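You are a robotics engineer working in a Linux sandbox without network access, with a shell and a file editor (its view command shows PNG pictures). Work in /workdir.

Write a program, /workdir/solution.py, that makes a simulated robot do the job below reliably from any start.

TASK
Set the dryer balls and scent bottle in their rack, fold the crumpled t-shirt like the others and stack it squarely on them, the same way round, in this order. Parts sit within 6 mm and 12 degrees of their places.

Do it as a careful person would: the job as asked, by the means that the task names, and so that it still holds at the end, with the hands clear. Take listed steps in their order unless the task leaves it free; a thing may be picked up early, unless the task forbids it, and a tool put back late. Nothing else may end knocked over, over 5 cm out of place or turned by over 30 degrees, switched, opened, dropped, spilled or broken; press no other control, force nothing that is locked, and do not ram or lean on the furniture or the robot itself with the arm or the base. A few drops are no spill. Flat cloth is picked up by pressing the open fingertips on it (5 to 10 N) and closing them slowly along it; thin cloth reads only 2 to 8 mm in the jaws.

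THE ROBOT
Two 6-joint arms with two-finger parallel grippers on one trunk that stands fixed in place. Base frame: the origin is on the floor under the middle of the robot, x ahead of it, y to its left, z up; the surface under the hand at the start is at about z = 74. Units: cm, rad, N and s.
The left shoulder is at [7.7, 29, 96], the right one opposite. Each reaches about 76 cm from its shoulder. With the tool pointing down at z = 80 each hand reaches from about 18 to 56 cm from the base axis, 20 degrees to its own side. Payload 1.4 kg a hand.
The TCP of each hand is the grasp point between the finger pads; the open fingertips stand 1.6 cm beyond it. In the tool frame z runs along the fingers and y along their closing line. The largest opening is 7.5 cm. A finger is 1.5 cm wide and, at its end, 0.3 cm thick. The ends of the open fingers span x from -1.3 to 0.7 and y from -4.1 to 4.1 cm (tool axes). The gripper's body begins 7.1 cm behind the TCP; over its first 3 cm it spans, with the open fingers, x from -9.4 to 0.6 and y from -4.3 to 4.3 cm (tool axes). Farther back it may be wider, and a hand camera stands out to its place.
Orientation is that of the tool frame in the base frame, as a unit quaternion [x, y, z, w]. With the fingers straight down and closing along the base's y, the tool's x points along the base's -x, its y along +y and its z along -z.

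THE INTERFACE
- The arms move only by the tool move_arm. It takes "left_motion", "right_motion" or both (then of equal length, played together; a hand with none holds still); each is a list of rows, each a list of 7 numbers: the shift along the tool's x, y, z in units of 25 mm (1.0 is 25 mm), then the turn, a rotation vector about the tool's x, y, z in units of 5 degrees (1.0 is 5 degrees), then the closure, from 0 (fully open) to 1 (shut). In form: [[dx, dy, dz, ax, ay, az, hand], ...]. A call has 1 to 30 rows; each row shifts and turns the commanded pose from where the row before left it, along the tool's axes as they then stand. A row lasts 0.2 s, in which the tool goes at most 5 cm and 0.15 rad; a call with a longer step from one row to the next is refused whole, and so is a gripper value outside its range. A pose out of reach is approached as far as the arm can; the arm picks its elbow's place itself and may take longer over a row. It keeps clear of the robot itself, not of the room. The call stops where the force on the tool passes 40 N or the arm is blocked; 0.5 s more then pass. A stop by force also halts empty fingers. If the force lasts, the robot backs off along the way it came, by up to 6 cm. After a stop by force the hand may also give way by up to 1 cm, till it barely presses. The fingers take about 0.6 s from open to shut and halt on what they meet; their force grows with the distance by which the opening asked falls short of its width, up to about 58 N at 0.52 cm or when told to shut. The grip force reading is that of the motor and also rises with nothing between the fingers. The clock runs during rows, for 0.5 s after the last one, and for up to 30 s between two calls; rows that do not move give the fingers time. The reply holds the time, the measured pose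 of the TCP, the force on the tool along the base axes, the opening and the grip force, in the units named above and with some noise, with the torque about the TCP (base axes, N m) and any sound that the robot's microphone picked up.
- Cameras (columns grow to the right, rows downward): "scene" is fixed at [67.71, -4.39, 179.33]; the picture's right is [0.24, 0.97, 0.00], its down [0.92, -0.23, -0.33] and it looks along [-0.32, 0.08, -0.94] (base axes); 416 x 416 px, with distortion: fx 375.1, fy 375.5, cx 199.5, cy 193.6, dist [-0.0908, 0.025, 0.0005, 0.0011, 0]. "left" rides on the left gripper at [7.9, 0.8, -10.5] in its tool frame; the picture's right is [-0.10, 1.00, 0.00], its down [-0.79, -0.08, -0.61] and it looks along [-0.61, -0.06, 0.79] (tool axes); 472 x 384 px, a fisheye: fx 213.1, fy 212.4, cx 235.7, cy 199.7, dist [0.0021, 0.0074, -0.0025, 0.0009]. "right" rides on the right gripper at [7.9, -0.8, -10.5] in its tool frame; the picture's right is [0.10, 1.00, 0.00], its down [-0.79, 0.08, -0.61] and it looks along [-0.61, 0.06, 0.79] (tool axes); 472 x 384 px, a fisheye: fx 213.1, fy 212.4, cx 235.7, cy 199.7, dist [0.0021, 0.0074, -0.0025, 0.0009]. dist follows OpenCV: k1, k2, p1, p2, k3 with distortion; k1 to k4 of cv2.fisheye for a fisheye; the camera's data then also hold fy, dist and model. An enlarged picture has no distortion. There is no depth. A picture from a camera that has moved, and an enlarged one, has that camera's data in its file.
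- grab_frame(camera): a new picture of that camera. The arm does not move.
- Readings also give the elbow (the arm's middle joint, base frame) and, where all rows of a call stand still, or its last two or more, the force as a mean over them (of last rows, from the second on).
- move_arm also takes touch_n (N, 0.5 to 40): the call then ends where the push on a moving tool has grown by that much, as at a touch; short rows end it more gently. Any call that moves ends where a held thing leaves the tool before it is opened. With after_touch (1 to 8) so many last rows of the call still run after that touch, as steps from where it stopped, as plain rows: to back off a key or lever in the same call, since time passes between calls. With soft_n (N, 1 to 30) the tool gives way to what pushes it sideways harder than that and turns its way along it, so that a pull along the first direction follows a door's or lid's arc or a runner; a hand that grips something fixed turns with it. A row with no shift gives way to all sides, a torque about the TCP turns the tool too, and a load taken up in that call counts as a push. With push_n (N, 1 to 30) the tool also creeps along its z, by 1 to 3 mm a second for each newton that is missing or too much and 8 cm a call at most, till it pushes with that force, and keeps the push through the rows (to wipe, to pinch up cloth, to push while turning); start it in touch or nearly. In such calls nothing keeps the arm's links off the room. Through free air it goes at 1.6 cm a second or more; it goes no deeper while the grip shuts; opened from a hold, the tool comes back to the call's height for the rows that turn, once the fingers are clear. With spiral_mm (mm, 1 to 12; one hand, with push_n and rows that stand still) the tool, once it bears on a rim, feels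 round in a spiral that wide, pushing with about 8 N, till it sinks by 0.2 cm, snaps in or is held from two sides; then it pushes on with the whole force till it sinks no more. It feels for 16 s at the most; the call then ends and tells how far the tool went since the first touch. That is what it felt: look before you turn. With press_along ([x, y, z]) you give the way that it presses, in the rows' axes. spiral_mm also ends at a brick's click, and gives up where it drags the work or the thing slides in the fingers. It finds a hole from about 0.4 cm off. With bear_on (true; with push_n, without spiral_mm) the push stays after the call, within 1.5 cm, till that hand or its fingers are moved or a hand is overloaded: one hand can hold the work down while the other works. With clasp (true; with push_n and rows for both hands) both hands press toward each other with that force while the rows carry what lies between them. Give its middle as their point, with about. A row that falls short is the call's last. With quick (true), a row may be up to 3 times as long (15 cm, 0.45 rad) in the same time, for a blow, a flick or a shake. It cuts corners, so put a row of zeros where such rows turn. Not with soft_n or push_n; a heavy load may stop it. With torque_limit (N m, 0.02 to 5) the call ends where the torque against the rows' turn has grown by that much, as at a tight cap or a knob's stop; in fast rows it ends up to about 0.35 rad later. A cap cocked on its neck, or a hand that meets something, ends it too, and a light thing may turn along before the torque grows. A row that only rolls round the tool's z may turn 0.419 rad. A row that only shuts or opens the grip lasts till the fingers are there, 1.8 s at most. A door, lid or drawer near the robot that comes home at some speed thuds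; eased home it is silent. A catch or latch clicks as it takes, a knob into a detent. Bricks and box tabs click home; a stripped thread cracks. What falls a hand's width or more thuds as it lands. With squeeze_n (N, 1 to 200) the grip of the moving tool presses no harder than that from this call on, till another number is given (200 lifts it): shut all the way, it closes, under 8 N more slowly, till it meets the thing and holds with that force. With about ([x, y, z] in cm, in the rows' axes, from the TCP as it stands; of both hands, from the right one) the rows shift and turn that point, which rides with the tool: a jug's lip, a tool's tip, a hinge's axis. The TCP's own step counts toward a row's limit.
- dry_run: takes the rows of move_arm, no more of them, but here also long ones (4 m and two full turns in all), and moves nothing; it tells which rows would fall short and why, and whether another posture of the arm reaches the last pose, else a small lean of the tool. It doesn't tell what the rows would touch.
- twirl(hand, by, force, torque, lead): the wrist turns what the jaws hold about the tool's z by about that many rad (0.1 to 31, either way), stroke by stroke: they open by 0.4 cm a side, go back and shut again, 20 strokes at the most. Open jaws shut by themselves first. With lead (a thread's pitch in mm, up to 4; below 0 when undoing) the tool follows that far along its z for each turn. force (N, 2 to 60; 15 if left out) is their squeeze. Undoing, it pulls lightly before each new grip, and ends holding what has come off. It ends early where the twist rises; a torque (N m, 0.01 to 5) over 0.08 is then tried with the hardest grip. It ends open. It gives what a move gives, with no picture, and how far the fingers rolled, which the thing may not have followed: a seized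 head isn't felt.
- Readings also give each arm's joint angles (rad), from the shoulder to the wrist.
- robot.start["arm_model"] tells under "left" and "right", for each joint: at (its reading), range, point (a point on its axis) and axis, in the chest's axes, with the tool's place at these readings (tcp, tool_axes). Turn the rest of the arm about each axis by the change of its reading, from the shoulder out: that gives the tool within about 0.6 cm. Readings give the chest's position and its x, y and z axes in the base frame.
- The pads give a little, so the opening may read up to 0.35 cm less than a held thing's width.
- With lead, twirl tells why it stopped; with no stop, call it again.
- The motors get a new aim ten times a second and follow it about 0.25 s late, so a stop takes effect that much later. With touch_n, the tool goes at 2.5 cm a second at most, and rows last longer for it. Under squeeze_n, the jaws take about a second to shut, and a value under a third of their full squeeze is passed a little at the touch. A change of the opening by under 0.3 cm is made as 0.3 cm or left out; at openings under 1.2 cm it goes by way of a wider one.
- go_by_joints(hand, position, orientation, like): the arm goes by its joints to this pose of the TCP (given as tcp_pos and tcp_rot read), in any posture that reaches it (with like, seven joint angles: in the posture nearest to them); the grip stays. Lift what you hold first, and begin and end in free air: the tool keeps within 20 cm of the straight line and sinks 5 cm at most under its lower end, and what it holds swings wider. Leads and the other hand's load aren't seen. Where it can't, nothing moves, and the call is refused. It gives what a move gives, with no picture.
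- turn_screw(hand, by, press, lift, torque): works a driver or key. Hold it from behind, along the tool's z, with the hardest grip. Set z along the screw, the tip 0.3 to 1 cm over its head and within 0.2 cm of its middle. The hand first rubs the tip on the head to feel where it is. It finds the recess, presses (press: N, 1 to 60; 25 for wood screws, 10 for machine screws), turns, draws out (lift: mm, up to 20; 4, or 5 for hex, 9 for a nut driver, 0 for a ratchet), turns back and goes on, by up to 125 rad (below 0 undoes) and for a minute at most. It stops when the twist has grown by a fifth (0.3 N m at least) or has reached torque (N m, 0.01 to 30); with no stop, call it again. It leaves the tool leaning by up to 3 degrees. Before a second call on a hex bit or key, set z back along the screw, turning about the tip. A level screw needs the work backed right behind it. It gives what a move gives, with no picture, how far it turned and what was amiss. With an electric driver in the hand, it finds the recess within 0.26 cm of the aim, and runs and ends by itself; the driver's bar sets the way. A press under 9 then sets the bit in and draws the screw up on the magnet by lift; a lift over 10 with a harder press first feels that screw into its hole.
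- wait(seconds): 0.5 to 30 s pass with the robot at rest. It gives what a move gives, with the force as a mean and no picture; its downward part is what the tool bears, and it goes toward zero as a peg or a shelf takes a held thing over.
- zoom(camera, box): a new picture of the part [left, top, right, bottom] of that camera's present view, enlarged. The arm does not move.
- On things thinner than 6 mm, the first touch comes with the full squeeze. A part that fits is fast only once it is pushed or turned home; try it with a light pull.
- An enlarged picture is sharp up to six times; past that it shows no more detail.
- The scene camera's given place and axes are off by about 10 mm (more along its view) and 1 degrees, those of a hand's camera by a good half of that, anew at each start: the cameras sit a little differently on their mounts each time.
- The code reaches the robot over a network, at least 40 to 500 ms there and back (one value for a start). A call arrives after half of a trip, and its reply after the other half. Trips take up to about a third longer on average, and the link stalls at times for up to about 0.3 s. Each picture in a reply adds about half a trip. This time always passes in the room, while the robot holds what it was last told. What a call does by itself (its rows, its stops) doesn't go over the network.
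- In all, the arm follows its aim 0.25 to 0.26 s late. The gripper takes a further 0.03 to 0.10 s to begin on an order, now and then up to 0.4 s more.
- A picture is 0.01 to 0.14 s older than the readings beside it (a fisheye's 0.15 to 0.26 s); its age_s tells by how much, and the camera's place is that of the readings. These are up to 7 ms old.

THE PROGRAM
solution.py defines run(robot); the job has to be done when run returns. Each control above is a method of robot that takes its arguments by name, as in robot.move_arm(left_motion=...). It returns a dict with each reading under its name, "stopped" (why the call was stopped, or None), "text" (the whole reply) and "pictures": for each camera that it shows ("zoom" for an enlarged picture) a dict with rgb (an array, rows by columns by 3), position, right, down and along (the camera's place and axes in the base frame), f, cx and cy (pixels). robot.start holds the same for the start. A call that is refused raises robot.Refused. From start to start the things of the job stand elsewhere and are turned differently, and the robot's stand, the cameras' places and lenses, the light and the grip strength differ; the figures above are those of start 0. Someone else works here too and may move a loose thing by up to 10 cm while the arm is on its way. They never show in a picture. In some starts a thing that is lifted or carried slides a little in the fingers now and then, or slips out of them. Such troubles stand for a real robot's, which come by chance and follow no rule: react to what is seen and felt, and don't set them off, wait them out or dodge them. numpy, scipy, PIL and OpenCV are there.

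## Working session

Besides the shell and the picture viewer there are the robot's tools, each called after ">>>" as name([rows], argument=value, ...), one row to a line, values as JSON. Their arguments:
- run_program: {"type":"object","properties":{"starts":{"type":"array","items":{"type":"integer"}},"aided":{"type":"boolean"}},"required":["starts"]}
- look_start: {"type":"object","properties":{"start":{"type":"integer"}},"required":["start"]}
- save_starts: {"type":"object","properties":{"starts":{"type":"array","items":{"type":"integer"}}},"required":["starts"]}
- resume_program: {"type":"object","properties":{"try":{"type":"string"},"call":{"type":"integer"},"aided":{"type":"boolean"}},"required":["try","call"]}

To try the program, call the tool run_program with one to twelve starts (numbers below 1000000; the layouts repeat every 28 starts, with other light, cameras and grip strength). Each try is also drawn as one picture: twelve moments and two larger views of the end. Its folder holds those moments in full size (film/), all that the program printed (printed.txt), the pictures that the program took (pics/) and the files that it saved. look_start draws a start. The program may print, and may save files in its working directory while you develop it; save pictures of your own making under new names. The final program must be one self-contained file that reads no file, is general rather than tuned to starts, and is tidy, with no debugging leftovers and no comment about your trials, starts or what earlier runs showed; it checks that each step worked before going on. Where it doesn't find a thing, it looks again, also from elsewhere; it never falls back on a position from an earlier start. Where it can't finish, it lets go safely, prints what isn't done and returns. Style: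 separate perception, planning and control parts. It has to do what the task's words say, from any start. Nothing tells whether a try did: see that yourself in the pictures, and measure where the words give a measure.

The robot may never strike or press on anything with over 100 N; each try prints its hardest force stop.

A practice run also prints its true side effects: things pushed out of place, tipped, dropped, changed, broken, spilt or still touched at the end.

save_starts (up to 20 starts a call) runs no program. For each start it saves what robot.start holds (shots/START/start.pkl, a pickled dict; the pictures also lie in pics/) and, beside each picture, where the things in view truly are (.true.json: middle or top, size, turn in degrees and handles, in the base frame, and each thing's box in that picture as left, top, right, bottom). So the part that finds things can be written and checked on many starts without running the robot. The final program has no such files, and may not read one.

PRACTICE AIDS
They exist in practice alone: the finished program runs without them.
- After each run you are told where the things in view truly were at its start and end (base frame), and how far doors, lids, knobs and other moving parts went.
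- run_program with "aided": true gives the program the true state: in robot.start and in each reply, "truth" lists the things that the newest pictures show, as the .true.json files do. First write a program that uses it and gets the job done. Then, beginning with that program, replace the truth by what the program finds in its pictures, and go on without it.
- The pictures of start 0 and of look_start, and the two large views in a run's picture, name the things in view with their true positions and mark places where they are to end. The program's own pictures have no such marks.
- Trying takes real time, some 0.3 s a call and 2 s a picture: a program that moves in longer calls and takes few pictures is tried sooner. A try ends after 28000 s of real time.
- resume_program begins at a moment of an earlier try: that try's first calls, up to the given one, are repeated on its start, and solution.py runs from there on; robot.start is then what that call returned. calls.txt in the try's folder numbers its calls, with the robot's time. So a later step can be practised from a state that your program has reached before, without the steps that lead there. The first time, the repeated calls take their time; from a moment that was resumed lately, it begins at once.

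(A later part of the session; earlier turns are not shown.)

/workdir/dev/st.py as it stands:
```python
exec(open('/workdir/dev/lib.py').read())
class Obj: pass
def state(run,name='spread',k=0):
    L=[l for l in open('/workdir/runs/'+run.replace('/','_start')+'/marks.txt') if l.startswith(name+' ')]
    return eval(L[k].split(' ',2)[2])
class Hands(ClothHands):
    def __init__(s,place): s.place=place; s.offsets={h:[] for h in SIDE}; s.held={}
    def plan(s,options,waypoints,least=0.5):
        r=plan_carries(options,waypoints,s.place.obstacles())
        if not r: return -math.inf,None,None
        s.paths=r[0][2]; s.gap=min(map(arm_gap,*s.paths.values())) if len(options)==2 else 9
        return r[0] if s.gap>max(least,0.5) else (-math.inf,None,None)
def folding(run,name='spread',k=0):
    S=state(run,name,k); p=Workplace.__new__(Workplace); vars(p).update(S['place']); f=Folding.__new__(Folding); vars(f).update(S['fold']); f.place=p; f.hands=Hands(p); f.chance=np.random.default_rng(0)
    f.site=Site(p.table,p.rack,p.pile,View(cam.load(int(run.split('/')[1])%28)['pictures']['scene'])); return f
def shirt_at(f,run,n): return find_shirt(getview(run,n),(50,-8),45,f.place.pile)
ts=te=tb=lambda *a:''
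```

View /workdir/view/a.png

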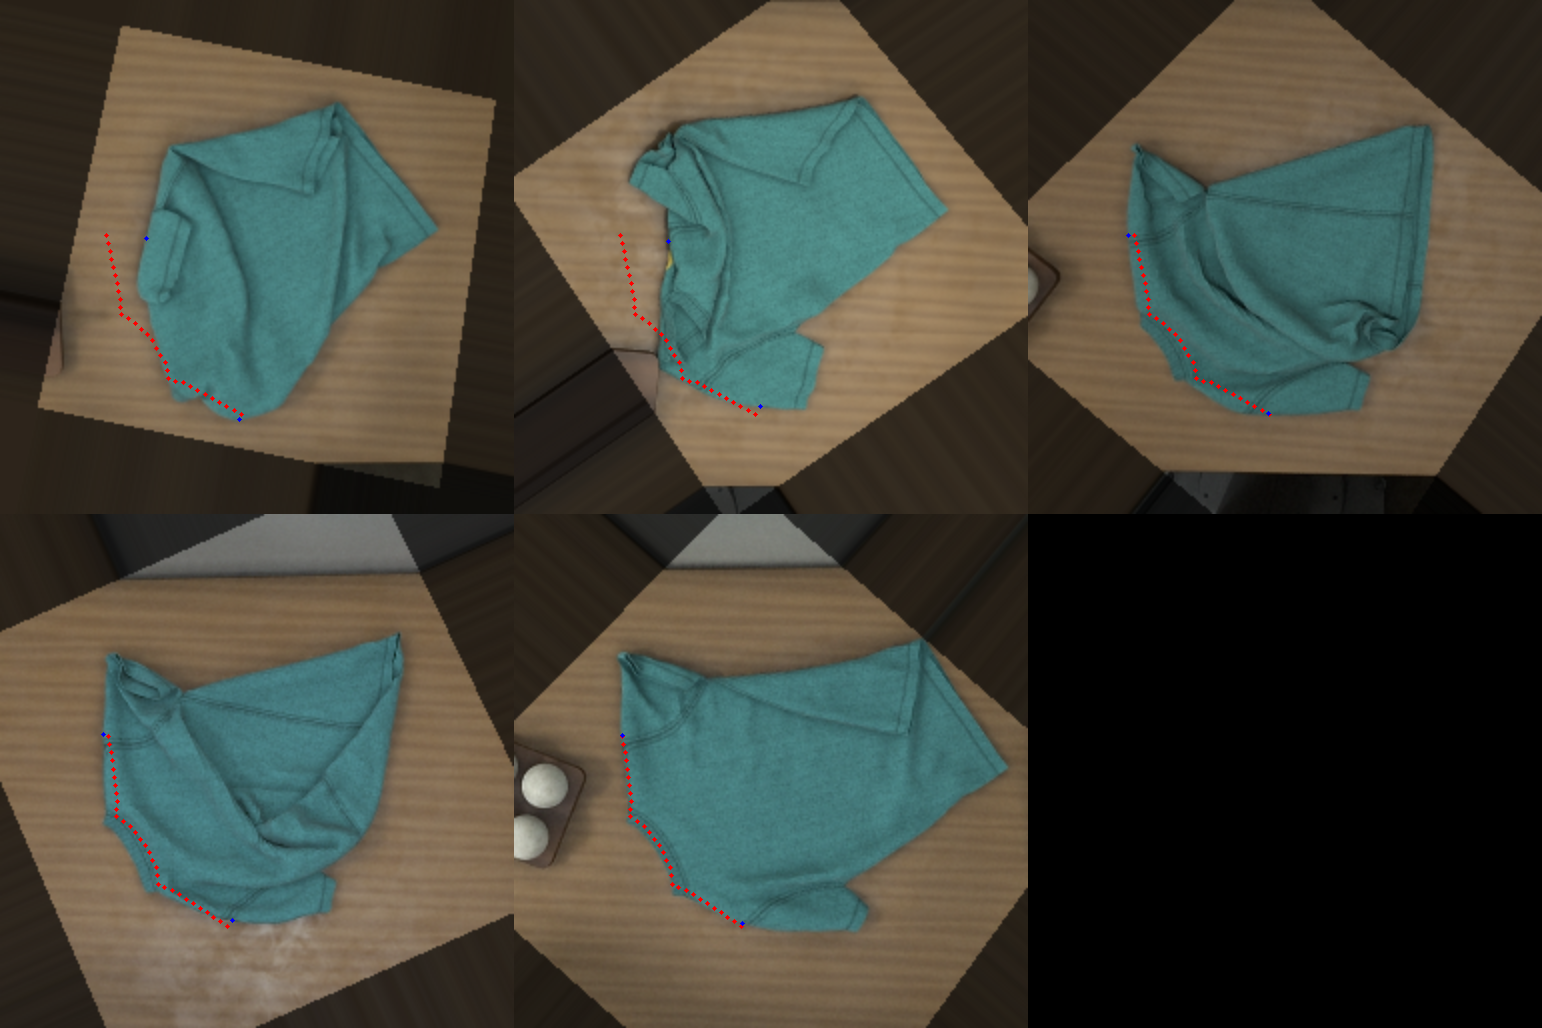

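```bash
cd /workdir; wc -l src/*.py; cat src/h_fold.py
```

```text
   231 src/a_head.py
   496 src/b_see.py
   339 src/b_see_cloth.py
    52 src/c_eyes.py
   269 src/d_plan.py
   368 src/e_plan_cloth.py
   180 src/f_control.py
   644 src/g_job.py
   580 src/h_fold.py
    17 src/z_run.py
  3176 total
CLOTH_FORCE, CLOTH_THICKNESS = 40.0, (0.1, 1.3)
HEM_WIDTH, SHOULDER_WIDTH, WIDEST_STRIP, FOLDED_LENGTH = 16.2, 17.1, 20.0, 22.3
TIGHT_GAP, ROOMY_GAP = -2.0, 2.2
PATIENCE, TIME_TO_REFOLD = 2400.0, 500.0  # s


class ClothHands:
    """Pinches cloth that the scene camera has shown, carries it and lets it go."""

    def __init__(self, place):
        self.place, self.arms, self.eyes = place, place.arms, place.eyes
        self.offsets, self.held, self.caution = {hand: [] for hand in SIDE}, {}, 0.6

    def offset(self, hand, point):
        """By how much the arm's readings differ from the scene camera's view near a point, as the pinches showed."""
        known = self.offsets[hand] + [(point + (60.0, 0.0, 0.0), np.zeros(3))]
        weights = [0.7 ** (len(known) - k) / (length((point - spot)[:2]) + 2.0) ** 3
                   for k, (spot, _) in enumerate(known)]
        return np.average([offset for _, offset in known], axis=0, weights=weights)

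    def plan(self, options, waypoints, least_gap=TIGHT_GAP):
        """The score, the pinches and the paths of the best carry that the robot allows."""
        plans = plan_carries(options, waypoints, self.place.obstacles())
        plans = [plan for plan in plans if len(options) == 1 or min(map(arm_gap, *last(plan).values())) > least_gap]
        for margin, (score, pinches, paths) in itertools.product((self.caution + 0.7, self.caution), plans):
            read = {hand: [shifted(pose, self.offset(hand, pose.pos)) for pose in with_hops(hand, path)]
                    for hand, path in paths.items()}
            if len(pinches) == 1 or self.arms.keep_apart(read, margin):
                if len(pinches) == 2: log('   gap %.1f margin %.1f' % (min(map(arm_gap, *read.values())), margin))  #D
                return score, pinches, paths
        return -math.inf, None, None

    def plan_alone(self, options, waypoints):
        """The pinch of the hand that follows the waypoints better."""
        return max((self.plan({hand: options[hand]}, {hand: waypoints}) for hand in options), key=first)[1]

    def sight(self, hand, shirt, spot):
        """Where a spot of the shirt lies in the arm's readings, told by the shirt's rim in the picture from above."""
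        view, guess = self.eyes.hand(hand), self.offset(hand, spot) * (1, 1, 0)
        rim = shirt.rim[length(shirt.rim - spot[:2]) < 18.0]
        seen, turn, match = register(view, at(rim, CLOTH_Z) + guess, shirt.outward(rim), spot + guess,
                                     np.array([1.3, 1.3, 0.8, 0.06, 0.06, 0.05]), 0.5)
        tip = view.tool.pos + view.tool.rot @ FINGERTIP
        log('   sight', hand, spot[:2], 'guess', guess, 'offset', tip + (seen - tip) @ turn - spot, '%.2f' % match)  #D
        if match < 0.4:
            raise Trouble("the shirt does not lie where it did")
        return tip + (seen - tip) @ turn

    def rehearse(self, shirt, paths, spots):
        """Takes the empty hands to where a carry will end, to learn how their readings differ there, and back."""
        above = {hand: raised(path[0], SAFE_Z - path[0].pos[2]) for hand, path in paths.items()}
        self.arms.travel(above)
        offsets = {hand: [self.offset(hand, spot)] for hand, spot in spots.items()}
        for height in (12.0, 7.0):
            self.arms.move({hand: [raised(path[-1], height)] for hand, path in paths.items()})
            for hand, spot in spots.items():
                with contextlib.suppress(Trouble):
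                    offsets[hand].append(self.sight(hand, shirt, spot) - spot)
        for hand, spot in spots.items():
            self.offsets[hand].append((spot, np.median(offsets[hand], axis=0)))
        self.arms.move({hand: [pose] for hand, pose in above.items()})

    def miss(self, hand, shirt, pinch):
        """The way along the table from the fingertips, which bear on it, to the spot that they are to pinch."""
        view = self.eyes.hand(hand)
        tip = view.tool.pos + view.tool.rot @ fingertip(pinch.pose.rot)
        distances = length(shirt.rim - pinch.spot[:2])
        rim = shirt.rim[distances < distances.min() + 5.0]
        seen, _, match = register(view, tip + at(rim - pinch.spot[:2], 0.3), shirt.outward(rim), tip,
                                  np.array([0.9, 0.9, 0.15, 0.04, 0.04, 0.05]), 1.0)
        log('   miss', hand, seen - tip, '%.2f' % match, 'z %.1f' % tip[2])  #D
        return (seen - tip) * (1, 1, 0) * (match > 0.5)

    def tip(self, hand, pinch):
        pose = self.arms.pose(hand)
        return pose.pos + pose.rot @ fingertip(pinch.pose.rot)

    def touch(self, shirt, pinches, aims, push):
        """Brings the fingertips down on their spots. Mends the aims (in the arms' readings) where they miss."""
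        arms, hands = self.arms, list(aims)
        for last_try in (False, False, True):
            above = {hand: arms.pose(hand).pos - self.tip(hand, pinches[hand]) + aims[hand] + 2.0 * UP
                     for hand in hands}
            arms.shift({hand: above[hand] - arms.pose(hand).pos for hand in hands})
            arms.settle(above, 0.35, 2, (1, 1, 0))
            arms.press(hands, 2.0, push)
            for hand in hands[:]:
                miss = self.miss(hand, shirt, pinches[hand]) if shirt else np.zeros(3)
                tip, spot = self.tip(hand, pinches[hand]), pinches[hand].spot
                self.offsets[hand].append((spot, tip + miss - 0.4 * UP - spot))
                aims[hand] = at(aims[hand] + miss, min(tip[2], aims[hand][2] + 0.5))
                if length(miss) < 0.8 or last_try:
                    hands.remove(hand)
            if not hands:
                return
            self.hover(hands)

    def hover(self, hands):
        self.arms.shift({hand: (4.3 + self.arms.lag(hand)) * UP for hand in hands})

    def pinch(self, shirt, pinches, opening=3.5):
        """Takes hold of the cloth. The shirt's silhouette, if there is one, guides the hands."""
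        arms = self.arms
        if not pinches:
            raise Trouble("the hands cannot reach the shirt")
        arms.park([hand for hand in SIDE if hand not in pinches])
        arms.plan_opening(pinches, opening)
        log('  pinch', {h: (p.spot[:2], int(p.yaw), p.tilt, round(float(p.score), 1)) for h, p in pinches.items()})  #D
        arms.travel({hand: shifted(pinch.pose, self.offset(hand, pinch.spot) + 4.0 * UP)
                     for hand, pinch in pinches.items()})
        aims = {hand: self.sight(hand, shirt, pinch.spot) if shirt else pinch.spot for hand, pinch in pinches.items()}
        self.held = dict(pinches)
        for push, wider, dip in ((9.0, 0.5, 0.0), (11.0, 1.2, 0.07), (14.0, None, None)):
            self.touch(shirt, self.held, aims, push)
            arms.shut(aims, CLOTH_FORCE)
            log('   shut', [arms.opening(h) for h in aims])  #D
            aims = {hand: aim for hand, aim in aims.items() if not self.holds(hand)}
            if not aims or not wider:
                break
            with contextlib.suppress(Trouble):
                self.hover(aims)
            arms.plan_opening(aims, opening + wider)
            for hand in aims:
                inward = at(-0.6 * unit(pinches[hand].outward), 0.0)
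                aims[hand] = aims[hand] + inward
                self.held[hand] = self.held[hand]._replace(spot=self.held[hand].spot + inward)
            arms.move({hand: [Pose(arms.aim[hand].pos + 0.1 * UP,
                                   turn_about(at(dip * unit(pinches[hand].outward + 90), 0.0)) @ arms.aim[hand].rot)]
                       for hand in aims})
        self.check()

    def holds(self, hand):
        return CLOTH_THICKNESS[0] <= self.arms.opening(hand) <= CLOTH_THICKNESS[1]

    def check(self):
        for hand in self.held:
            if not self.holds(hand):
                raise Trouble(f"the {hand} hand holds no cloth")

    def carry(self, waypoints, step=3.0, settle=False):
        paths = {}
        for hand, pinch in self.held.items():
            ahead = [Waypoint(point + self.offset(hand, point), turn, lean) for point, turn, lean in waypoints[hand]]
            paths[hand] = follow(hand, pinch, ahead, np.zeros((0, 4)), NEEDED_EASINGS)[0]
            if paths[hand] is None:
                raise Trouble(f"the {hand} arm cannot carry the shirt there")
        self.arms.move(paths, step)
        if settle:
            self.arms.settle({hand: path[-1].pos for hand, path in paths.items()}, 0.45, 1, (1, 1, 0))
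        log('   carried', {h: (self.arms.pose(h).pos - p[-1].pos, self.arms.opening(h)) for h, p in paths.items()})  #D
        self.check()

    def release(self, onward=(0.0, 0.0), opening=2.7):
        """Lets go and rises; moving onward meanwhile lays the pinched edge down."""
        hands, self.held = list(self.held), {}
        if hands:
            self.arms.set_opening(hands, opening)
            self.arms.shift({hand: at(onward, 5.0) for hand in hands})

    def put_down(self):
        """Ends a carry that went wrong: brings cloth that hangs high back to where it was taken, and lets go."""
        if self.arms.unsure == set(SIDE):
            self.caution = min(self.caution + 0.4, 1.8)
        try:
            if any(self.arms.aim[hand].pos[2] > 84.0 for hand in self.held):
                self.arms.move({hand: [shifted(pinch.pose, self.offset(hand, pinch.spot) + 4.5 * UP)]
                                for hand, pinch in self.held.items()})
        except Trouble as trouble:
            print(f"Putting the shirt down: {trouble}.")
        try:
            self.release()
        except Trouble as trouble:
            print(f"Letting the shirt go: {trouble}.")


class Folding:
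    """Spreads the shirt, folds it and stacks it on the pile."""

    def __init__(self, place, racking):
        self.place, self.racking, self.arms, self.eyes = place, racking, place.arms, place.eyes
        self.hands = ClothHands(place)
        self.site = self.frame = None
        self.chance, self.leeway, self.mishaps, self.flaws = np.random.default_rng(0), 0.0, 0, []

    def run(self):
        """Gives what is left undone. A fold that does not come out neat is shaken out and made again."""
        place = self.place
        place.find_pile()
        self.site = Site(place.table, place.rack, place.pile, self.eyes.scene())
        heaped = True
        while self.time_left() > 0.0 and self.spread(heaped):
            heaped, self.flaws = False, []
            self.racking.mend()
            try:
                self.fold_sides()
                self.attempt("Folding the shirt in half", self.fold_in_half)
                self.square_up(*self.attempt("Stacking the shirt", self.stack))
                return self.flaws
            except Spoiled as reason:
                print(f"Folding the shirt anew: {reason}.")
                self.leeway = min(self.leeway + 0.1, 0.3)
        return ["the shirt is not folded and stacked"]

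    def time_left(self):
        return PATIENCE - self.arms.reading["time_s"]

    def recover(self, name, trouble):
        print(f"{name}: {trouble}.")
        self.mishaps += 1
        self.hands.put_down()

    def attempt(self, name, step, *arguments):
        self.mishaps = 0
        for _ in range(3):
            try:
                return step(*arguments)
            except Trouble as trouble:
                self.recover(name, trouble)
        raise Spoiled(name.lower() + " did not work")

    def options(self, hand, spot, outward, slack):
        """The pinches at a spot on the table. After mishaps, chance has a say in which is best."""
        options = pinch_options(hand, at(spot, TABLE_Z), outward, slack, self.place.obstacles())
        return [option._replace(score=option.score + self.chance.normal(0.0, 0.08 * min(self.mishaps, 3)))
                for option in options]

    def edge_options(self, hand, shirt, near, inside, slack):
        """The pinches that take the shirt's rim near a place, so far inside it."""
        rim = shirt.nearest(near + self.chance.normal(0.0, 0.6 * min(self.mishaps, 3), 2))
        spot = rim - inside * shirt.outward(rim)
        if spot[0] <= self.place.table.near + 1.2:
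            return []
        return self.options(hand, spot, angle_of(shirt.outward(rim)), slack)

    # Spreading

    def spread(self, heaped):
        """Lays the shirt out flat and face down, with the collar toward the robot. Gives whether that worked."""
        lays, self.mishaps = [], 0
        for count in itertools.count():
            mark('spread', self)  #D
            try:
                shirt = self.place.look_at_shirt()
                collar, body = find_neck(shirt)
                if count and collar and not shirt.face_up:
                    self.frame = body_frame(shirt, collar)
                    leeway = 0.9 + 0.06 * lays[-4:].count("shoulders") + 0.01 * min(count, 30)
                    if lies_flat(shirt, self.frame, leeway) and self.site.suits(self.frame):
                        return True
                if self.time_left() < 0.0:
                    return False
                self.lay_anew(shirt, collar, body, lays, heaped and count < 3)
                self.mishaps = 0
            except Trouble as trouble:
                self.recover("Spreading the shirt", trouble)
                if self.mishaps >= 15:
                    return False

    def lay_anew(self, shirt, collar, body, lays, heaped):
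        """Lays the shirt down by the best hold that it offers, and notes which; no hold is tried on and on."""
        if collar and lays[-4:] != ["shoulders"] * 4 and self.lay_by_shoulders(shirt, collar):
            return lays.append("shoulders")
        if heaped and shirt.area < HEAP_AREA:
            return self.open_heap(shirt)
        body = collar or body
        face_down, face_up = body_holds(shirt, body) if body else ([], [])
        if self.shake_out_by_any(shirt, face_down, lays):
            return
        if body and "shoulders" not in lays[-2:] and self.lay_by_shoulders(shirt, body):
            return lays.append("shoulders")
        if self.shake_out_by_any(shirt, face_up, lays):
            return
        neck_at_right = body and abs(wrap(body.heading - 95.0)) < 35.0
        if (neck_at_right and "reversal" not in lays[-2:]) or len(lays) % 9 == 8:
            lays.append("reversal")
            if self.reverse(shirt):
                return
        if not self.shake_out_by_any(shirt, corner_holds(shirt, self.chance), lays):
            self.fetch(shirt)

    def shake_out_by_any(self, shirt, holds, lays):
        for hold in holds:
            if hold.name == "corners" or lays[-4:].count(hold.name) < 2:
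                lays.append(hold.name)
                if self.shake_out(shirt, hold):
< truncated lines 298-329 >
...rner, reversal_waypoints(corner, end))
                   for corner in sorted(shirt.corners(), key=last)[:3])

    def lead(self, shirt, corner, waypoints):
        """Leads a corner through the waypoints with either hand. Gives whether an arm can do so."""
        slack = 50 + 20 * min(self.mishaps, 2)
        options = {hand: self.edge_options(hand, shirt, corner, 0.9, slack) for hand in SIDE}
        pinches = self.hands.plan_alone(options, waypoints)
        if pinches:
            self.hands.pinch(shirt, pinches, 3.0)
            self.hands.carry({hand: waypoints for hand in pinches})
            self.hands.release(unit(angle_of(waypoints[-1].point - waypoints[-2].point)), 3.0)
        return bool(pinches)

    def plan_lay(self, options, goals, lay, width=0.0, least_gap=TIGHT_GAP):
        """The pinches and the goal of the first lay that the arms can make."""
        if all(options.values()):
            start, apart = bar_frame({hand: options[hand][0].spot for hand in SIDE})
            for goal in goals * int(abs(wrap(start.heading)) < 115):
                stations = hoist_stations(start, goal, lay) + lay_stations(goal, lay)
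                widths = [apart] * len(HOIST) + [max(apart, width)] * len(lay)
                waypoints = {hand: [bar_waypoints([station], wide, start.heading)[hand][0]
                                    for station, wide in zip(stations, widths)]
                             for hand in SIDE}
                pinches = self.hands.plan(options, waypoints, least_gap)[1]
                if pinches:
                    return pinches, goal
        return None, None

    def shake_out(self, shirt, hold):
        """Lifts the shirt by a hold, stretches it and lays it away from the robot. Gives whether the arms can do so."""
        if not 12.0 < length(hold.spots[0] - hold.spots[1]) < 42.0:
            return False
        hands, widest = self.hands, SHAKE_WIDTH if hold.lay == LAY_AWAY else 2 * BODY_HALF + 1.0
        options = {hand: self.edge_options(hand, shirt, spot, 0.9, 50) for hand, spot in zip(SIDE, hold.spots)}
        least_gap = TIGHT_GAP if hold.name == "heap" else ROOMY_GAP
        pinches, goal = self.plan_lay(options, self.site.goals(hold), hold.lay, widest, least_gap)
        if pinches is None:
            return False
        log('  hold', hold.name, 'long' if hold.lay != LAY_AWAY else 'short', hold.turn, goal.origin, goal.heading)  #D
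        hands.pinch(shirt, pinches, 3.0)
        start, width = bar_frame({hand: pinch.spot for hand, pinch in pinches.items()})
        hoist = hoist_stations(start, goal, hold.lay)
        hands.carry(bar_waypoints(hoist, width, start.heading), 4.0)
        while width < widest:
            before, step = self.span(), min(7.0, widest - width)
            hands.carry(bar_waypoints(hoist[-1:], width + step, start.heading))
            if self.span() - before < step - 2.2:
                width = self.span() - 1.0
                log('   taut at', width)  #D
                break
            width += step
        hands.carry(bar_waypoints(lay_stations(goal, hold.lay), width, start.heading), 4.0)
        hands.release(opening=3.0)
        return True

    def span(self):
        return length(self.arms.pose("left").pos - self.arms.pose("right").pos)

    def lay_by_shoulders(self, shirt, collar):
        """Lays the shirt down by its shoulders, which leaves it face down. Gives whether the arms can do so."""
        for reach in SHOULDER_REACHES:
            log('  shoulder lay', reach)  #D
            spots = shoulder_spots(shirt, collar, reach)
            options = {hand: self.edge_options(hand, shirt, spot, 0.5, 30) for hand, spot in zip(SIDE, spots)}
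            if length(spots[0] - spots[1]) > 20.0 and self.lay_toward(shirt, options, shoulder_lay(reach)):
                return True
        return False

    def lay_toward(self, shirt, options, lay):
        """Lifts the shirt and lays it down toward the robot, so that it trails flat behind the hands."""
        hands = self.hands
        pinches, goal = self.plan_lay(options, self.site.for_folding, lay)
        if pinches is None:
            return False
        hands.pinch(shirt, pinches)
        start, width = bar_frame({hand: pinch.spot for hand, pinch in pinches.items()})
        hands.carry(bar_waypoints(hoist_stations(start, goal, lay), width + 0.5, start.heading), 4.0)
        hands.carry(bar_waypoints(lay_stations(goal, lay), width + 0.5, start.heading))
        hands.release(-3.0 * unit(goal.heading), 3.0)
        return True

    # Folding

    def look(self):
        shirt = self.place.look_at_shirt()
        self.frame = follow_neck(shirt, self.frame)
        log('strip', self.frame.origin, *np.array([shirt.sides(self.frame, a) for a in (5, 11, 17, 23, 29, 35, 41)]).T, ts())  #D
        ahead = self.frame.local(shirt.rim)[:, 0]
        if abs(ahead.min()) > 3.5 or abs(ahead.max() - SHIRT_LENGTH - 1.5) > 4.0:
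            raise Spoiled("it does not lie stretched out")
        return shirt

    def fold_flap(self, shirt, grip, flat, width, stations, lift, drop):
        """Turns the cloth at the place grip over, so that the shirt gets this width at the stations along its axis.

        The hand goes toward the mirror image of flat, which is where that place would lie on a smooth shirt.
        It stops short, and goes on by what the scene camera shows of the crease. Gives whether a hand can do so."""
        frame, hands, side = self.frame, self.hands, np.sign(grip[1])
        other = np.mean([abs(shirt.sides(frame, ahead)[int(side < 0)]) for ahead in stations])
        crease = side * (width / 2 + np.clip(width / 2 + 0.3 - other, -0.7, 0.2) * (other < width / 2 + 3.0))
        held = np.array([flat[0], 2 * crease - flat[1] + 1.2 * side])
        waypoints = flap_waypoints(frame.world(grip), frame.world(held), lift, drop)
        height = waypoints[-1].point[2]
        options = {hand: self.options(hand, frame.world(grip), frame.heading + 90 * side, 30) for hand in SIDE}
        farthest = Waypoint(at(frame.world(held - (0.0, 3.0 * side)), height), 0.0, None)
        pinches = hands.plan_alone(options, waypoints + [farthest])
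        if pinches is None:
            return False
        hands.pinch(shirt, pinches)
        for _ in range(4):
            hands.carry({hand: waypoints for hand in pinches}, 2.0, settle=True)
            view = self.eyes.zoom(frame.world((np.mean(stations), crease)), 16.0)
            points = find_crease(view, frame, stations, side)
            log('   crease %.1f' % crease, 'held', held, points[:, 0].astype(int), points[:, 1])  #D
            pull = crease_pull(points, held, crease) if len(points) else np.array([0.0, 2 * crease - flat[1] - held[1]])
            if abs(pull[0]) < 1.2 and pull[1] * side > -0.6:
                break
            held = np.clip(held + pull, (flat[0] - 3.5, -7.0), (flat[0] + 2.5, 7.0))
            waypoints = [Waypoint(at(frame.world(held), height), 0.0, None)]
        hands.release(-1.0 * side * frame.axes[1])
        return True

    def fold_hem_corner(self, side):
        shirt = self.look()
        for ahead in shirt.end(self.frame, side * 12.0) - np.array([6.0, 7.5, 9.5, 11.5]):
            grip = (ahead, shirt.sides(self.frame, ahead)[int(side > 0)] - side)
            if self.fold_flap(shirt, grip, grip, HEM_WIDTH, ahead + np.arange(-3.0, 3.1, 1.5), 4.5, 1.2):
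                return
        raise Trouble("the hands cannot reach the hem")

    def fold_sleeve(self, side):
        shirt = self.look()
        rim = self.frame.local(shirt.rim)
        grip = rim[side * rim[:, 1] > (side * rim[:, 1]).max() - 1.0].mean(axis=0) - (0.0, 0.6 * side)
        if not self.fold_flap(shirt, grip, stretched_sleeve(grip), SHOULDER_WIDTH, np.arange(6.0, 21.0, 2.0), 7.0, 1.5):
            raise Trouble("the hands cannot reach the sleeve")

    def tidy_strip(self):
        """Folds in what still sticks out at the sides. Gives the strip."""
        for last_look in (False, False, False, True):
            shirt = self.look()
            self.frame = body_frame(shirt, self.frame)
            rim = self.frame.local(shirt.rim)
            log('   width %.1f %.1f' % (rim[:, 1].min(), rim[:, 1].max()))  #D
            if np.ptp(rim[:, 1]) < WIDEST_STRIP + self.leeway:
                return shirt
            side = np.sign(rim[np.abs(rim[:, 1]).argmax(), 1])
            tip = rim[side * rim[:, 1] > (side * rim[:, 1]).max() - 0.5]
            tip = tip[len(tip) // 2] - (0.0, 0.6 * side)
            stations = np.clip(tip[0], 8.0, SHIRT_LENGTH - 4.0) + np.arange(-3.0, 3.1, 1.5)
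            if last_look or not self.fold_flap(shirt, tip, tip, SHOULDER_WIDTH, stations, 4.5, 1.5):
                raise Spoiled("it is too wide")

    def fold_sides(self):
        mark('sides', self)  #D
        for step, side in itertools.product((self.fold_hem_corner, self.fold_sleeve), (1, -1)):
            self.attempt("Folding a side in", step, side)

    def fold_in_half(self):
        """Lifts the neck, which draws the hem nearer, and lays it just beyond the hem."""
        mark('half', self)  #D
        hands, shirt, frame = self.hands, self.tidy_strip(), self.frame
        strip = np.mean([shirt.end(frame, across) for across in (-6.0, 0.0, 6.0)])
        for wider in (0.0, 0.6, 1.2):
            grips = neck_grips(shirt, frame, wider)
            options = {hand: self.options(hand, frame.world(grips[hand]), frame.heading + 180 - 10 * side, 20)
                       for hand, side in SIDE.items()}
            waypoints = neck_waypoints(frame, grips, NECK_LIFT + half_fold_stations(strip - 12.0))
            _, pinches, paths = hands.plan(options, waypoints)
            log('   half', frame.origin, '%.1f strip %.1f' % (frame.heading, strip), np.array(list(grips.values())).ravel())  #D
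            if pinches:
                hands.rehearse(shirt, paths, {hand: at(waypoints[hand][-1].point, TABLE_Z) for hand in SIDE})
                break
        hands.pinch(shirt, pinches, 3.9)
        hands.carry(neck_waypoints(frame, grips, NECK_LIFT))
        middle = frame.world((22.0, 0.0))
        lying = find_shirt(self.eyes.zoom(middle, 24.0), middle, 26.0, self.place.pile)
        if lying is None:
            raise Trouble("the hem is not seen")
        hem = np.mean([lying.end(frame, across) for across in (-6.0, 0.0, 6.0)])
        aside = np.mean([lying.sides(frame, hem - back) for back in (3.0, 5.0, 7.0)])
        log('   hem %.1f aside %.1f' % (hem, aside), ts())  #D
        frame = Frame(frame.world((0.0, np.clip(aside, -2.0, 2.0))), frame.heading)
        beyond = np.clip(2 * FOLDED_LENGTH - strip - 3.2, -0.2, 2.3)
        hands.carry(neck_waypoints(frame, grips, half_fold_stations(hem + beyond)), settle=True)
        hands.release(2.0 * unit(frame.heading), 2.3)
        self.frame = Frame(frame.world((hem - 9.0, 0.0)), frame.heading)

    # Stacking

    def stack(self):
        mark('stack', self)  #D
        place, hands = self.place, self.hands
        shirt = place.look_at_shirt()
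        package, size = find_package(shirt, self.frame.heading)
        excesses = package_faults(shirt, package, size)
        faults = [fault for fault, excess in excesses.items() if excess > self.leeway]
        log('package', package.origin, '%.1f' % package.heading, 'size', size, 'fill %.2f' % (shirt.area / size.prod()), ts())  #D
        if faults and (self.time_left() > TIME_TO_REFOLD or max(excesses.values()) > 1.0):
            raise Spoiled(", ".join(faults))
        self.flaws = [f"the shirt is not folded neatly ({fault})" for fault in faults]
        if not place.look_at_pile(17.0):
            place.find_pile()
        bare = place.overlook_pile()
        rim = package.local(shirt.rim)
        grip = rim[(rim @ (1.0, 1.0)).argmin()] + (1.5, 1.5)
        log('   grip', grip)  #D
        waypoints = {"right": square_drag(package, grip, place.pile)}
        options = self.options("right", package.world(grip), package.heading + angle_of(grip), 10)
        hands.pinch(shirt, hands.plan({"right": options}, waypoints)[1], 4.5)
        # A thick bite lies deep in the corner.
        deeper = np.clip(BITE_DEPTH * (self.arms.opening("right") - USUAL_BITE), -1.0, 1.5)
        hands.offsets["right"].append((at(place.pile.origin, TABLE_Z), at(deeper * place.pile.axes[1], 0.0)))
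        hands.carry(waypoints, settle=True)
        self.arms.shift({"right": -1.0 * UP})
        hands.release(opening=3.7)
        mark('stacked', self)  #D
        return bare, size, package.local(shirt.print_centre)

    def square_up(self, bare, size, duck):
        """Draws the shirt on the pile into its place if it lies beside it; failing that, takes it off again.

        bare is a view of the pile without it; size and the place of the print are those that it had on the table."""
        pile = self.place.pile
        for last_look in (False, False, True):
            shift, fault = stack_fault(bare, self.place.overlook_pile(), pile, size, duck)
            log('over', shift, '%.1f' % fault, te())  #D
            last_look = last_look or not 0.6 < length(shift) < 6.0
            if fault < self.leeway + 0.3 * last_look:
                return
            if last_look:
                break
            way = -shift / length(shift)
            grip = shift + way / np.abs(way / (size / 2 - 1.8)).max()
            with contextlib.suppress(Spoiled):
                self.attempt("Squaring the shirt", self.draw_on_pile, grip,
                             [at(pile.world(grip - shift), PILE_Z + 2.5)])
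        if self.time_left() > TIME_TO_REFOLD and self.take_off_pile(shift, size):
            raise Spoiled("it did not lie square on the pile")
        self.flaws.append("the shirt does not lie square on the pile")

    def take_off_pile(self, shift, size):
        """Draws the shirt back onto the table. Gives whether that worked."""
        corner = np.clip(shift, -4.0, 4.0) + (size / 2 - 2.2) * (-1, 1)
        aside, middle = self.place.pile.world(corner + (0.0, 14.0)), self.site.middle + (0.0, 10.0)
        try:
            self.attempt("Taking the shirt off the pile", self.draw_on_pile, corner,
                         [at(aside, PILE_Z + 7.0), at(middle, PILE_Z), at(middle, CLOTH_Z + 2.0)])
        except Spoiled:
            return False
        return True

    def draw_on_pile(self, grip, points):
        """Pinches the shirt on the pile at a place of the pile's frame, and draws it through the points."""
        pile, hands = self.place.pile, self.hands
        spot = at(pile.world(grip * (1.0 - 0.1 * self.mishaps)), PILE_Z + 1.0)
        options = pinch_options("right", spot, pile.heading + angle_of(grip), 50, np.zeros((0, 4)), 0.0)
        waypoints = {"right": [Waypoint(point, 0.0, None) for point in [spot + 1.5 * UP] + points]}
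        hands.pinch(None, hands.plan({"right": options}, waypoints)[1], 4.0)
        hands.carry(waypoints, settle=True)
        hands.release(opening=3.5)
```

```bash
cd /workdir; cat dev/t105.py; grep -n "def snap_frame" -A32 src/*.py; grep -n "def find_collar" -A50 src/*.py; grep -n "class Collar" -A20 src/*.py
```

```text
exec(open('/workdir/dev/st.py').read())
ims=[]
for r in ('061/13','071/174','072/1008','072/1004','072/1007'):
    L=looks(r); n=int(L[1].split()[0]); S=state(r); pile=S['place']['pile']
    g=[l for l in open('/workdir/runs/'+r.replace('/','_start')+'/log.txt') if '   site [' in l][1]; g=np.array(re.findall(r'-?\d+\.?\d*',g.split('site')[1]),float); G=Frame(g[:2],g[2])
    s=find_shirt(zoomview(r,n),G.world((-14,0)),32,pile); E=Frame(G.world((-24,15)),G.heading-58)
    F,mis=snap_frame(s,E,spaced(SHOULDER_LINE,1.)[0]); print(r,G.local(F.origin),F.heading-G.heading,mis.mean())
    ims.append(show(s.plan,E.world(spaced(SHOULDER_LINE,1.)[0]),np.array(shoulder_spots(s,E,10.)),s=2))
cam.save('a',cam.grid(ims,3))
src/b_see_cloth.py:113:def snap_frame(shirt, frame, points):
src/b_see_cloth.py-114-    """The frame near a guess that brings a model's points onto the rim, and by how much they miss it."""
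src/b_see_cloth.py-115-    def misses(change):
src/b_see_cloth.py-116-        return shirt.depth(Frame(frame.origin + change[:2], frame.heading + change[2]).world(points))
src/b_see_cloth.py-117-
src/b_see_cloth.py-118-    fit = least_squares(misses, np.zeros(3), loss="soft_l1", f_scale=0.3, x_scale=(1, 1, 4), diff_step=None)
src/b_see_cloth.py-119-    return Frame(frame.origin + fit.x[:2], frame.heading + fit.x[2]), np.abs(fit.fun)
src/b_see_cloth.py-120-
src/b_see_cloth.py-121-
src/b_see_cloth.py-122-def collar_doubt(shirt, frame):
src/b_see_cloth.py-123-    """How little a notch of the rim looks like a collar: a dark rib with a seam, between two sloping shoulders."""
src/b_see_cloth.py-124-    across, ahead = np.arange(-4.5, 4.6, 0.3), np.arange(-1.5, 3.5, 0.05)
src/b_see_cloth.py-125-    edge = ahead[(shirt.depth(frame.world(np.dstack(np.meshgrid(ahead, across)))) > 0).argmax(axis=1)]
src/b_see_cloth.py-126-    points = np.dstack(np.broadcast_arrays(edge[:, None] + np.arange(0.0, 7.0, 0.1), across[:, None]))
src/b_see_cloth.py-127-    light = ndimage.uniform_filter1d(shirt.plan.read(shirt.plan.light, frame.world(points)), 5, axis=0)
src/b_see_cloth.py-128-    seam = (ndimage.grey_closing(light, size=(1, 11)) - light)[:, 10:23].max(axis=1)
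src/b_see_cloth.py-129-    rib = np.median(light[:, 25:], axis=1) - light[:, 5:18].mean(axis=1)
src/b_see_cloth.py-130-    shoulders = shirt.depth(frame.world([(1.2, -8.5), (1.2, 8.5), (5.0, -8.5), (5.0, 8.5)])) * (1, 1, -1, -1)
src/b_see_cloth.py-131-    lacks = (0.07, 0.03 if shirt.face_up else 0.06) - np.percentile([seam, rib], 35, axis=1)
src/b_see_cloth.py-132-    return np.clip(lacks, 0.0, 0.1) @ (1.3, 0.8) + 0.06 * np.clip(shoulders, 0.0, 2.0).sum()
src/b_see_cloth.py-133-
src/b_see_cloth.py-134-
src/b_see_cloth.py-135-def find_collar(shirt):
src/b_see_cloth.py-136-    """The shirt's frame as its collar tells it, and the doubt about it."""
src/b_see_cloth.py-137-    line, nape = spaced(NOTCH, 0.4)[0], NOTCH[len(NOTCH) // 2]
src/b_see_cloth.py-138-    chest = np.moveaxis(np.mgrid[6:13:3, -6:7:3], 0, -1).reshape(-1, 2)
src/b_see_cloth.py-139-    guesses, fits = [], []
src/b_see_cloth.py-140-    for heading in range(0, 360, 5):
src/b_see_cloth.py-141-        turned = Frame((0, 0), heading)
src/b_see_cloth.py-142-        costs = np.minimum(np.abs(shirt.depth(shirt.rim[:, None] + turned.world(line - nape))), 1.5).mean(axis=1)
src/b_see_cloth.py-143-        costs += (shirt.depth(shirt.rim[:, None] + turned.world(chest - nape)) < 0).mean(axis=1)
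src/b_see_cloth.py-144-        guesses += [(costs[k], Frame(shirt.rim[k] - turned.world(nape), heading)) for k in np.argsort(costs)[:12]]
src/b_see_cloth.py-145-    for _, guess in sorted(guesses, key=first):
src/b_see_cloth.py:135:def find_collar(shirt):
src/b_see_cloth.py-136-    """The shirt's frame as its collar tells it, and the doubt about it."""
src/b_see_cloth.py-137-    line, nape = spaced(NOTCH, 0.4)[0], NOTCH[len(NOTCH) // 2]
src/b_see_cloth.py-138-    chest = np.moveaxis(np.mgrid[6:13:3, -6:7:3], 0, -1).reshape(-1, 2)
src/b_see_cloth.py-139-    guesses, fits = [], []
src/b_see_cloth.py-140-    for heading in range(0, 360, 5):
src/b_see_cloth.py-141-        turned = Frame((0, 0), heading)
src/b_see_cloth.py-142-        costs = np.minimum(np.abs(shirt.depth(shirt.rim[:, None] + turned.world(line - nape))), 1.5).mean(axis=1)
src/b_see_cloth.py-143-        costs += (shirt.depth(shirt.rim[:, None] + turned.world(chest - nape)) < 0).mean(axis=1)
src/b_see_cloth.py-144-        guesses += [(costs[k], Frame(shirt.rim[k] - turned.world(nape), heading)) for k in np.argsort(costs)[:12]]
src/b_see_cloth.py-145-    for _, guess in sorted(guesses, key=first):
src/b_see_cloth.py-146-        if len(fits) < 8 and all(length(guess.origin - frame.origin) > 4.0 for frame, _ in fits):
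src/b_see_cloth.py-147-            frame, misses = min((snap_frame(shirt, guess, line * scale) for scale in NOTCH_SCALES),
src/b_see_cloth.py-148-                                key=lambda fit: fit[1].mean())
src/b_see_cloth.py-149-            fits.append((frame, misses.mean() + collar_doubt(shirt, frame)))
src/b_see_cloth.py-150-    return min(fits, key=last)
src/b_see_cloth.py-151-
src/b_see_cloth.py-152-
src/b_see_cloth.py-153-def find_body(shirt):
src/b_see_cloth.py-154-    """The frame of a roughly open shirt, told by its whole outline, and the mean misfit. Its ends may be tucked in."""
src/b_see_cloth.py-155-    fits = []
src/b_see_cloth.py-156-    for heading, tucked in itertools.product(range(0, 360, 15), (0.0, 4.0)):
src/b_see_cloth.py-157-        end = SHIRT_LENGTH - tucked
src/b_see_cloth.py-158-        line = np.vstack([spaced(SHOULDER_LINE, 1.0)[0],
src/b_see_cloth.py-159-                          spaced(mirrored([(end, 0.0), (end, BODY_HALF), (21.0, BODY_HALF)]), 1.5)[0]])
src/b_see_cloth.py-160-        frame, misses = snap_frame(shirt, Frame(shirt.centre - end / 2 * unit(heading), heading), line)
src/b_see_cloth.py-161-        sleeves = shirt.depth(frame.world([(12.0, -BODY_HALF - 2.0), (12.0, BODY_HALF + 2.0)]))
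src/b_see_cloth.py-162-        fits.append((frame, np.minimum(misses, 3.0).mean() + 0.02 * tucked - 0.1 * np.clip(sleeves, -2.0, 0.0).sum()))
src/b_see_cloth.py-163-    return min(fits, key=last)
src/b_see_cloth.py-164-
src/b_see_cloth.py-165-
src/b_see_cloth.py-166-def find_neck(shirt):
src/b_see_cloth.py-167-    """The shirt's frame as the collar tells it and as the body does, each None where it is doubtful."""
src/b_see_cloth.py-168-    (collar, doubt), (body, misfit) = find_collar(shirt), find_body(shirt)
src/b_see_cloth.py-169-    log('shirt', shirt.centre, 'area %.0f collar' % shirt.area, collar.origin, '%.0f %.2f body' % (collar.heading, doubt), body.origin, '%.0f %.2f' % (body.heading, misfit), shirt.face_up, ts())  #D
src/b_see_cloth.py-170-    agree = (misfit < 1.35 and length(collar.origin - body.origin) < 3.0
src/b_see_cloth.py-171-             and abs(wrap(collar.heading - body.heading)) < 15.0)
src/b_see_cloth.py-172-    body = body if misfit < 1.35 else None
src/b_see_cloth.py-173-    most_doubt = 0.35 if agree else 0.2 if body else 0.26
src/b_see_cloth.py-174-    return collar if doubt < most_doubt and shirt.area > 600.0 else None, body
src/b_see_cloth.py-175-
src/b_see_cloth.py-176-
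src/b_see_cloth.py-177-def body_frame(shirt, collar):
src/b_see_cloth.py-178-    """The shirt's frame, its axis set through the middle of the body."""
src/b_see_cloth.py-179-    stations = np.arange(25.0, 38.0, 3.0)
src/b_see_cloth.py-180-    middles = [shirt.sides(collar, ahead).mean() for ahead in stations]
src/b_see_cloth.py-181-    slope, start = np.polyfit(np.append(stations, [0.0] * 3), np.append(middles, [0.0] * 3), 1)
src/b_see_cloth.py-182-    return Frame(collar.world((0.0, start)), collar.heading + math.degrees(math.atan(slope)))
src/b_see_cloth.py-183-
src/b_see_cloth.py-184-
src/b_see_cloth.py-185-def lies_flat(shirt, frame, leeway):
```

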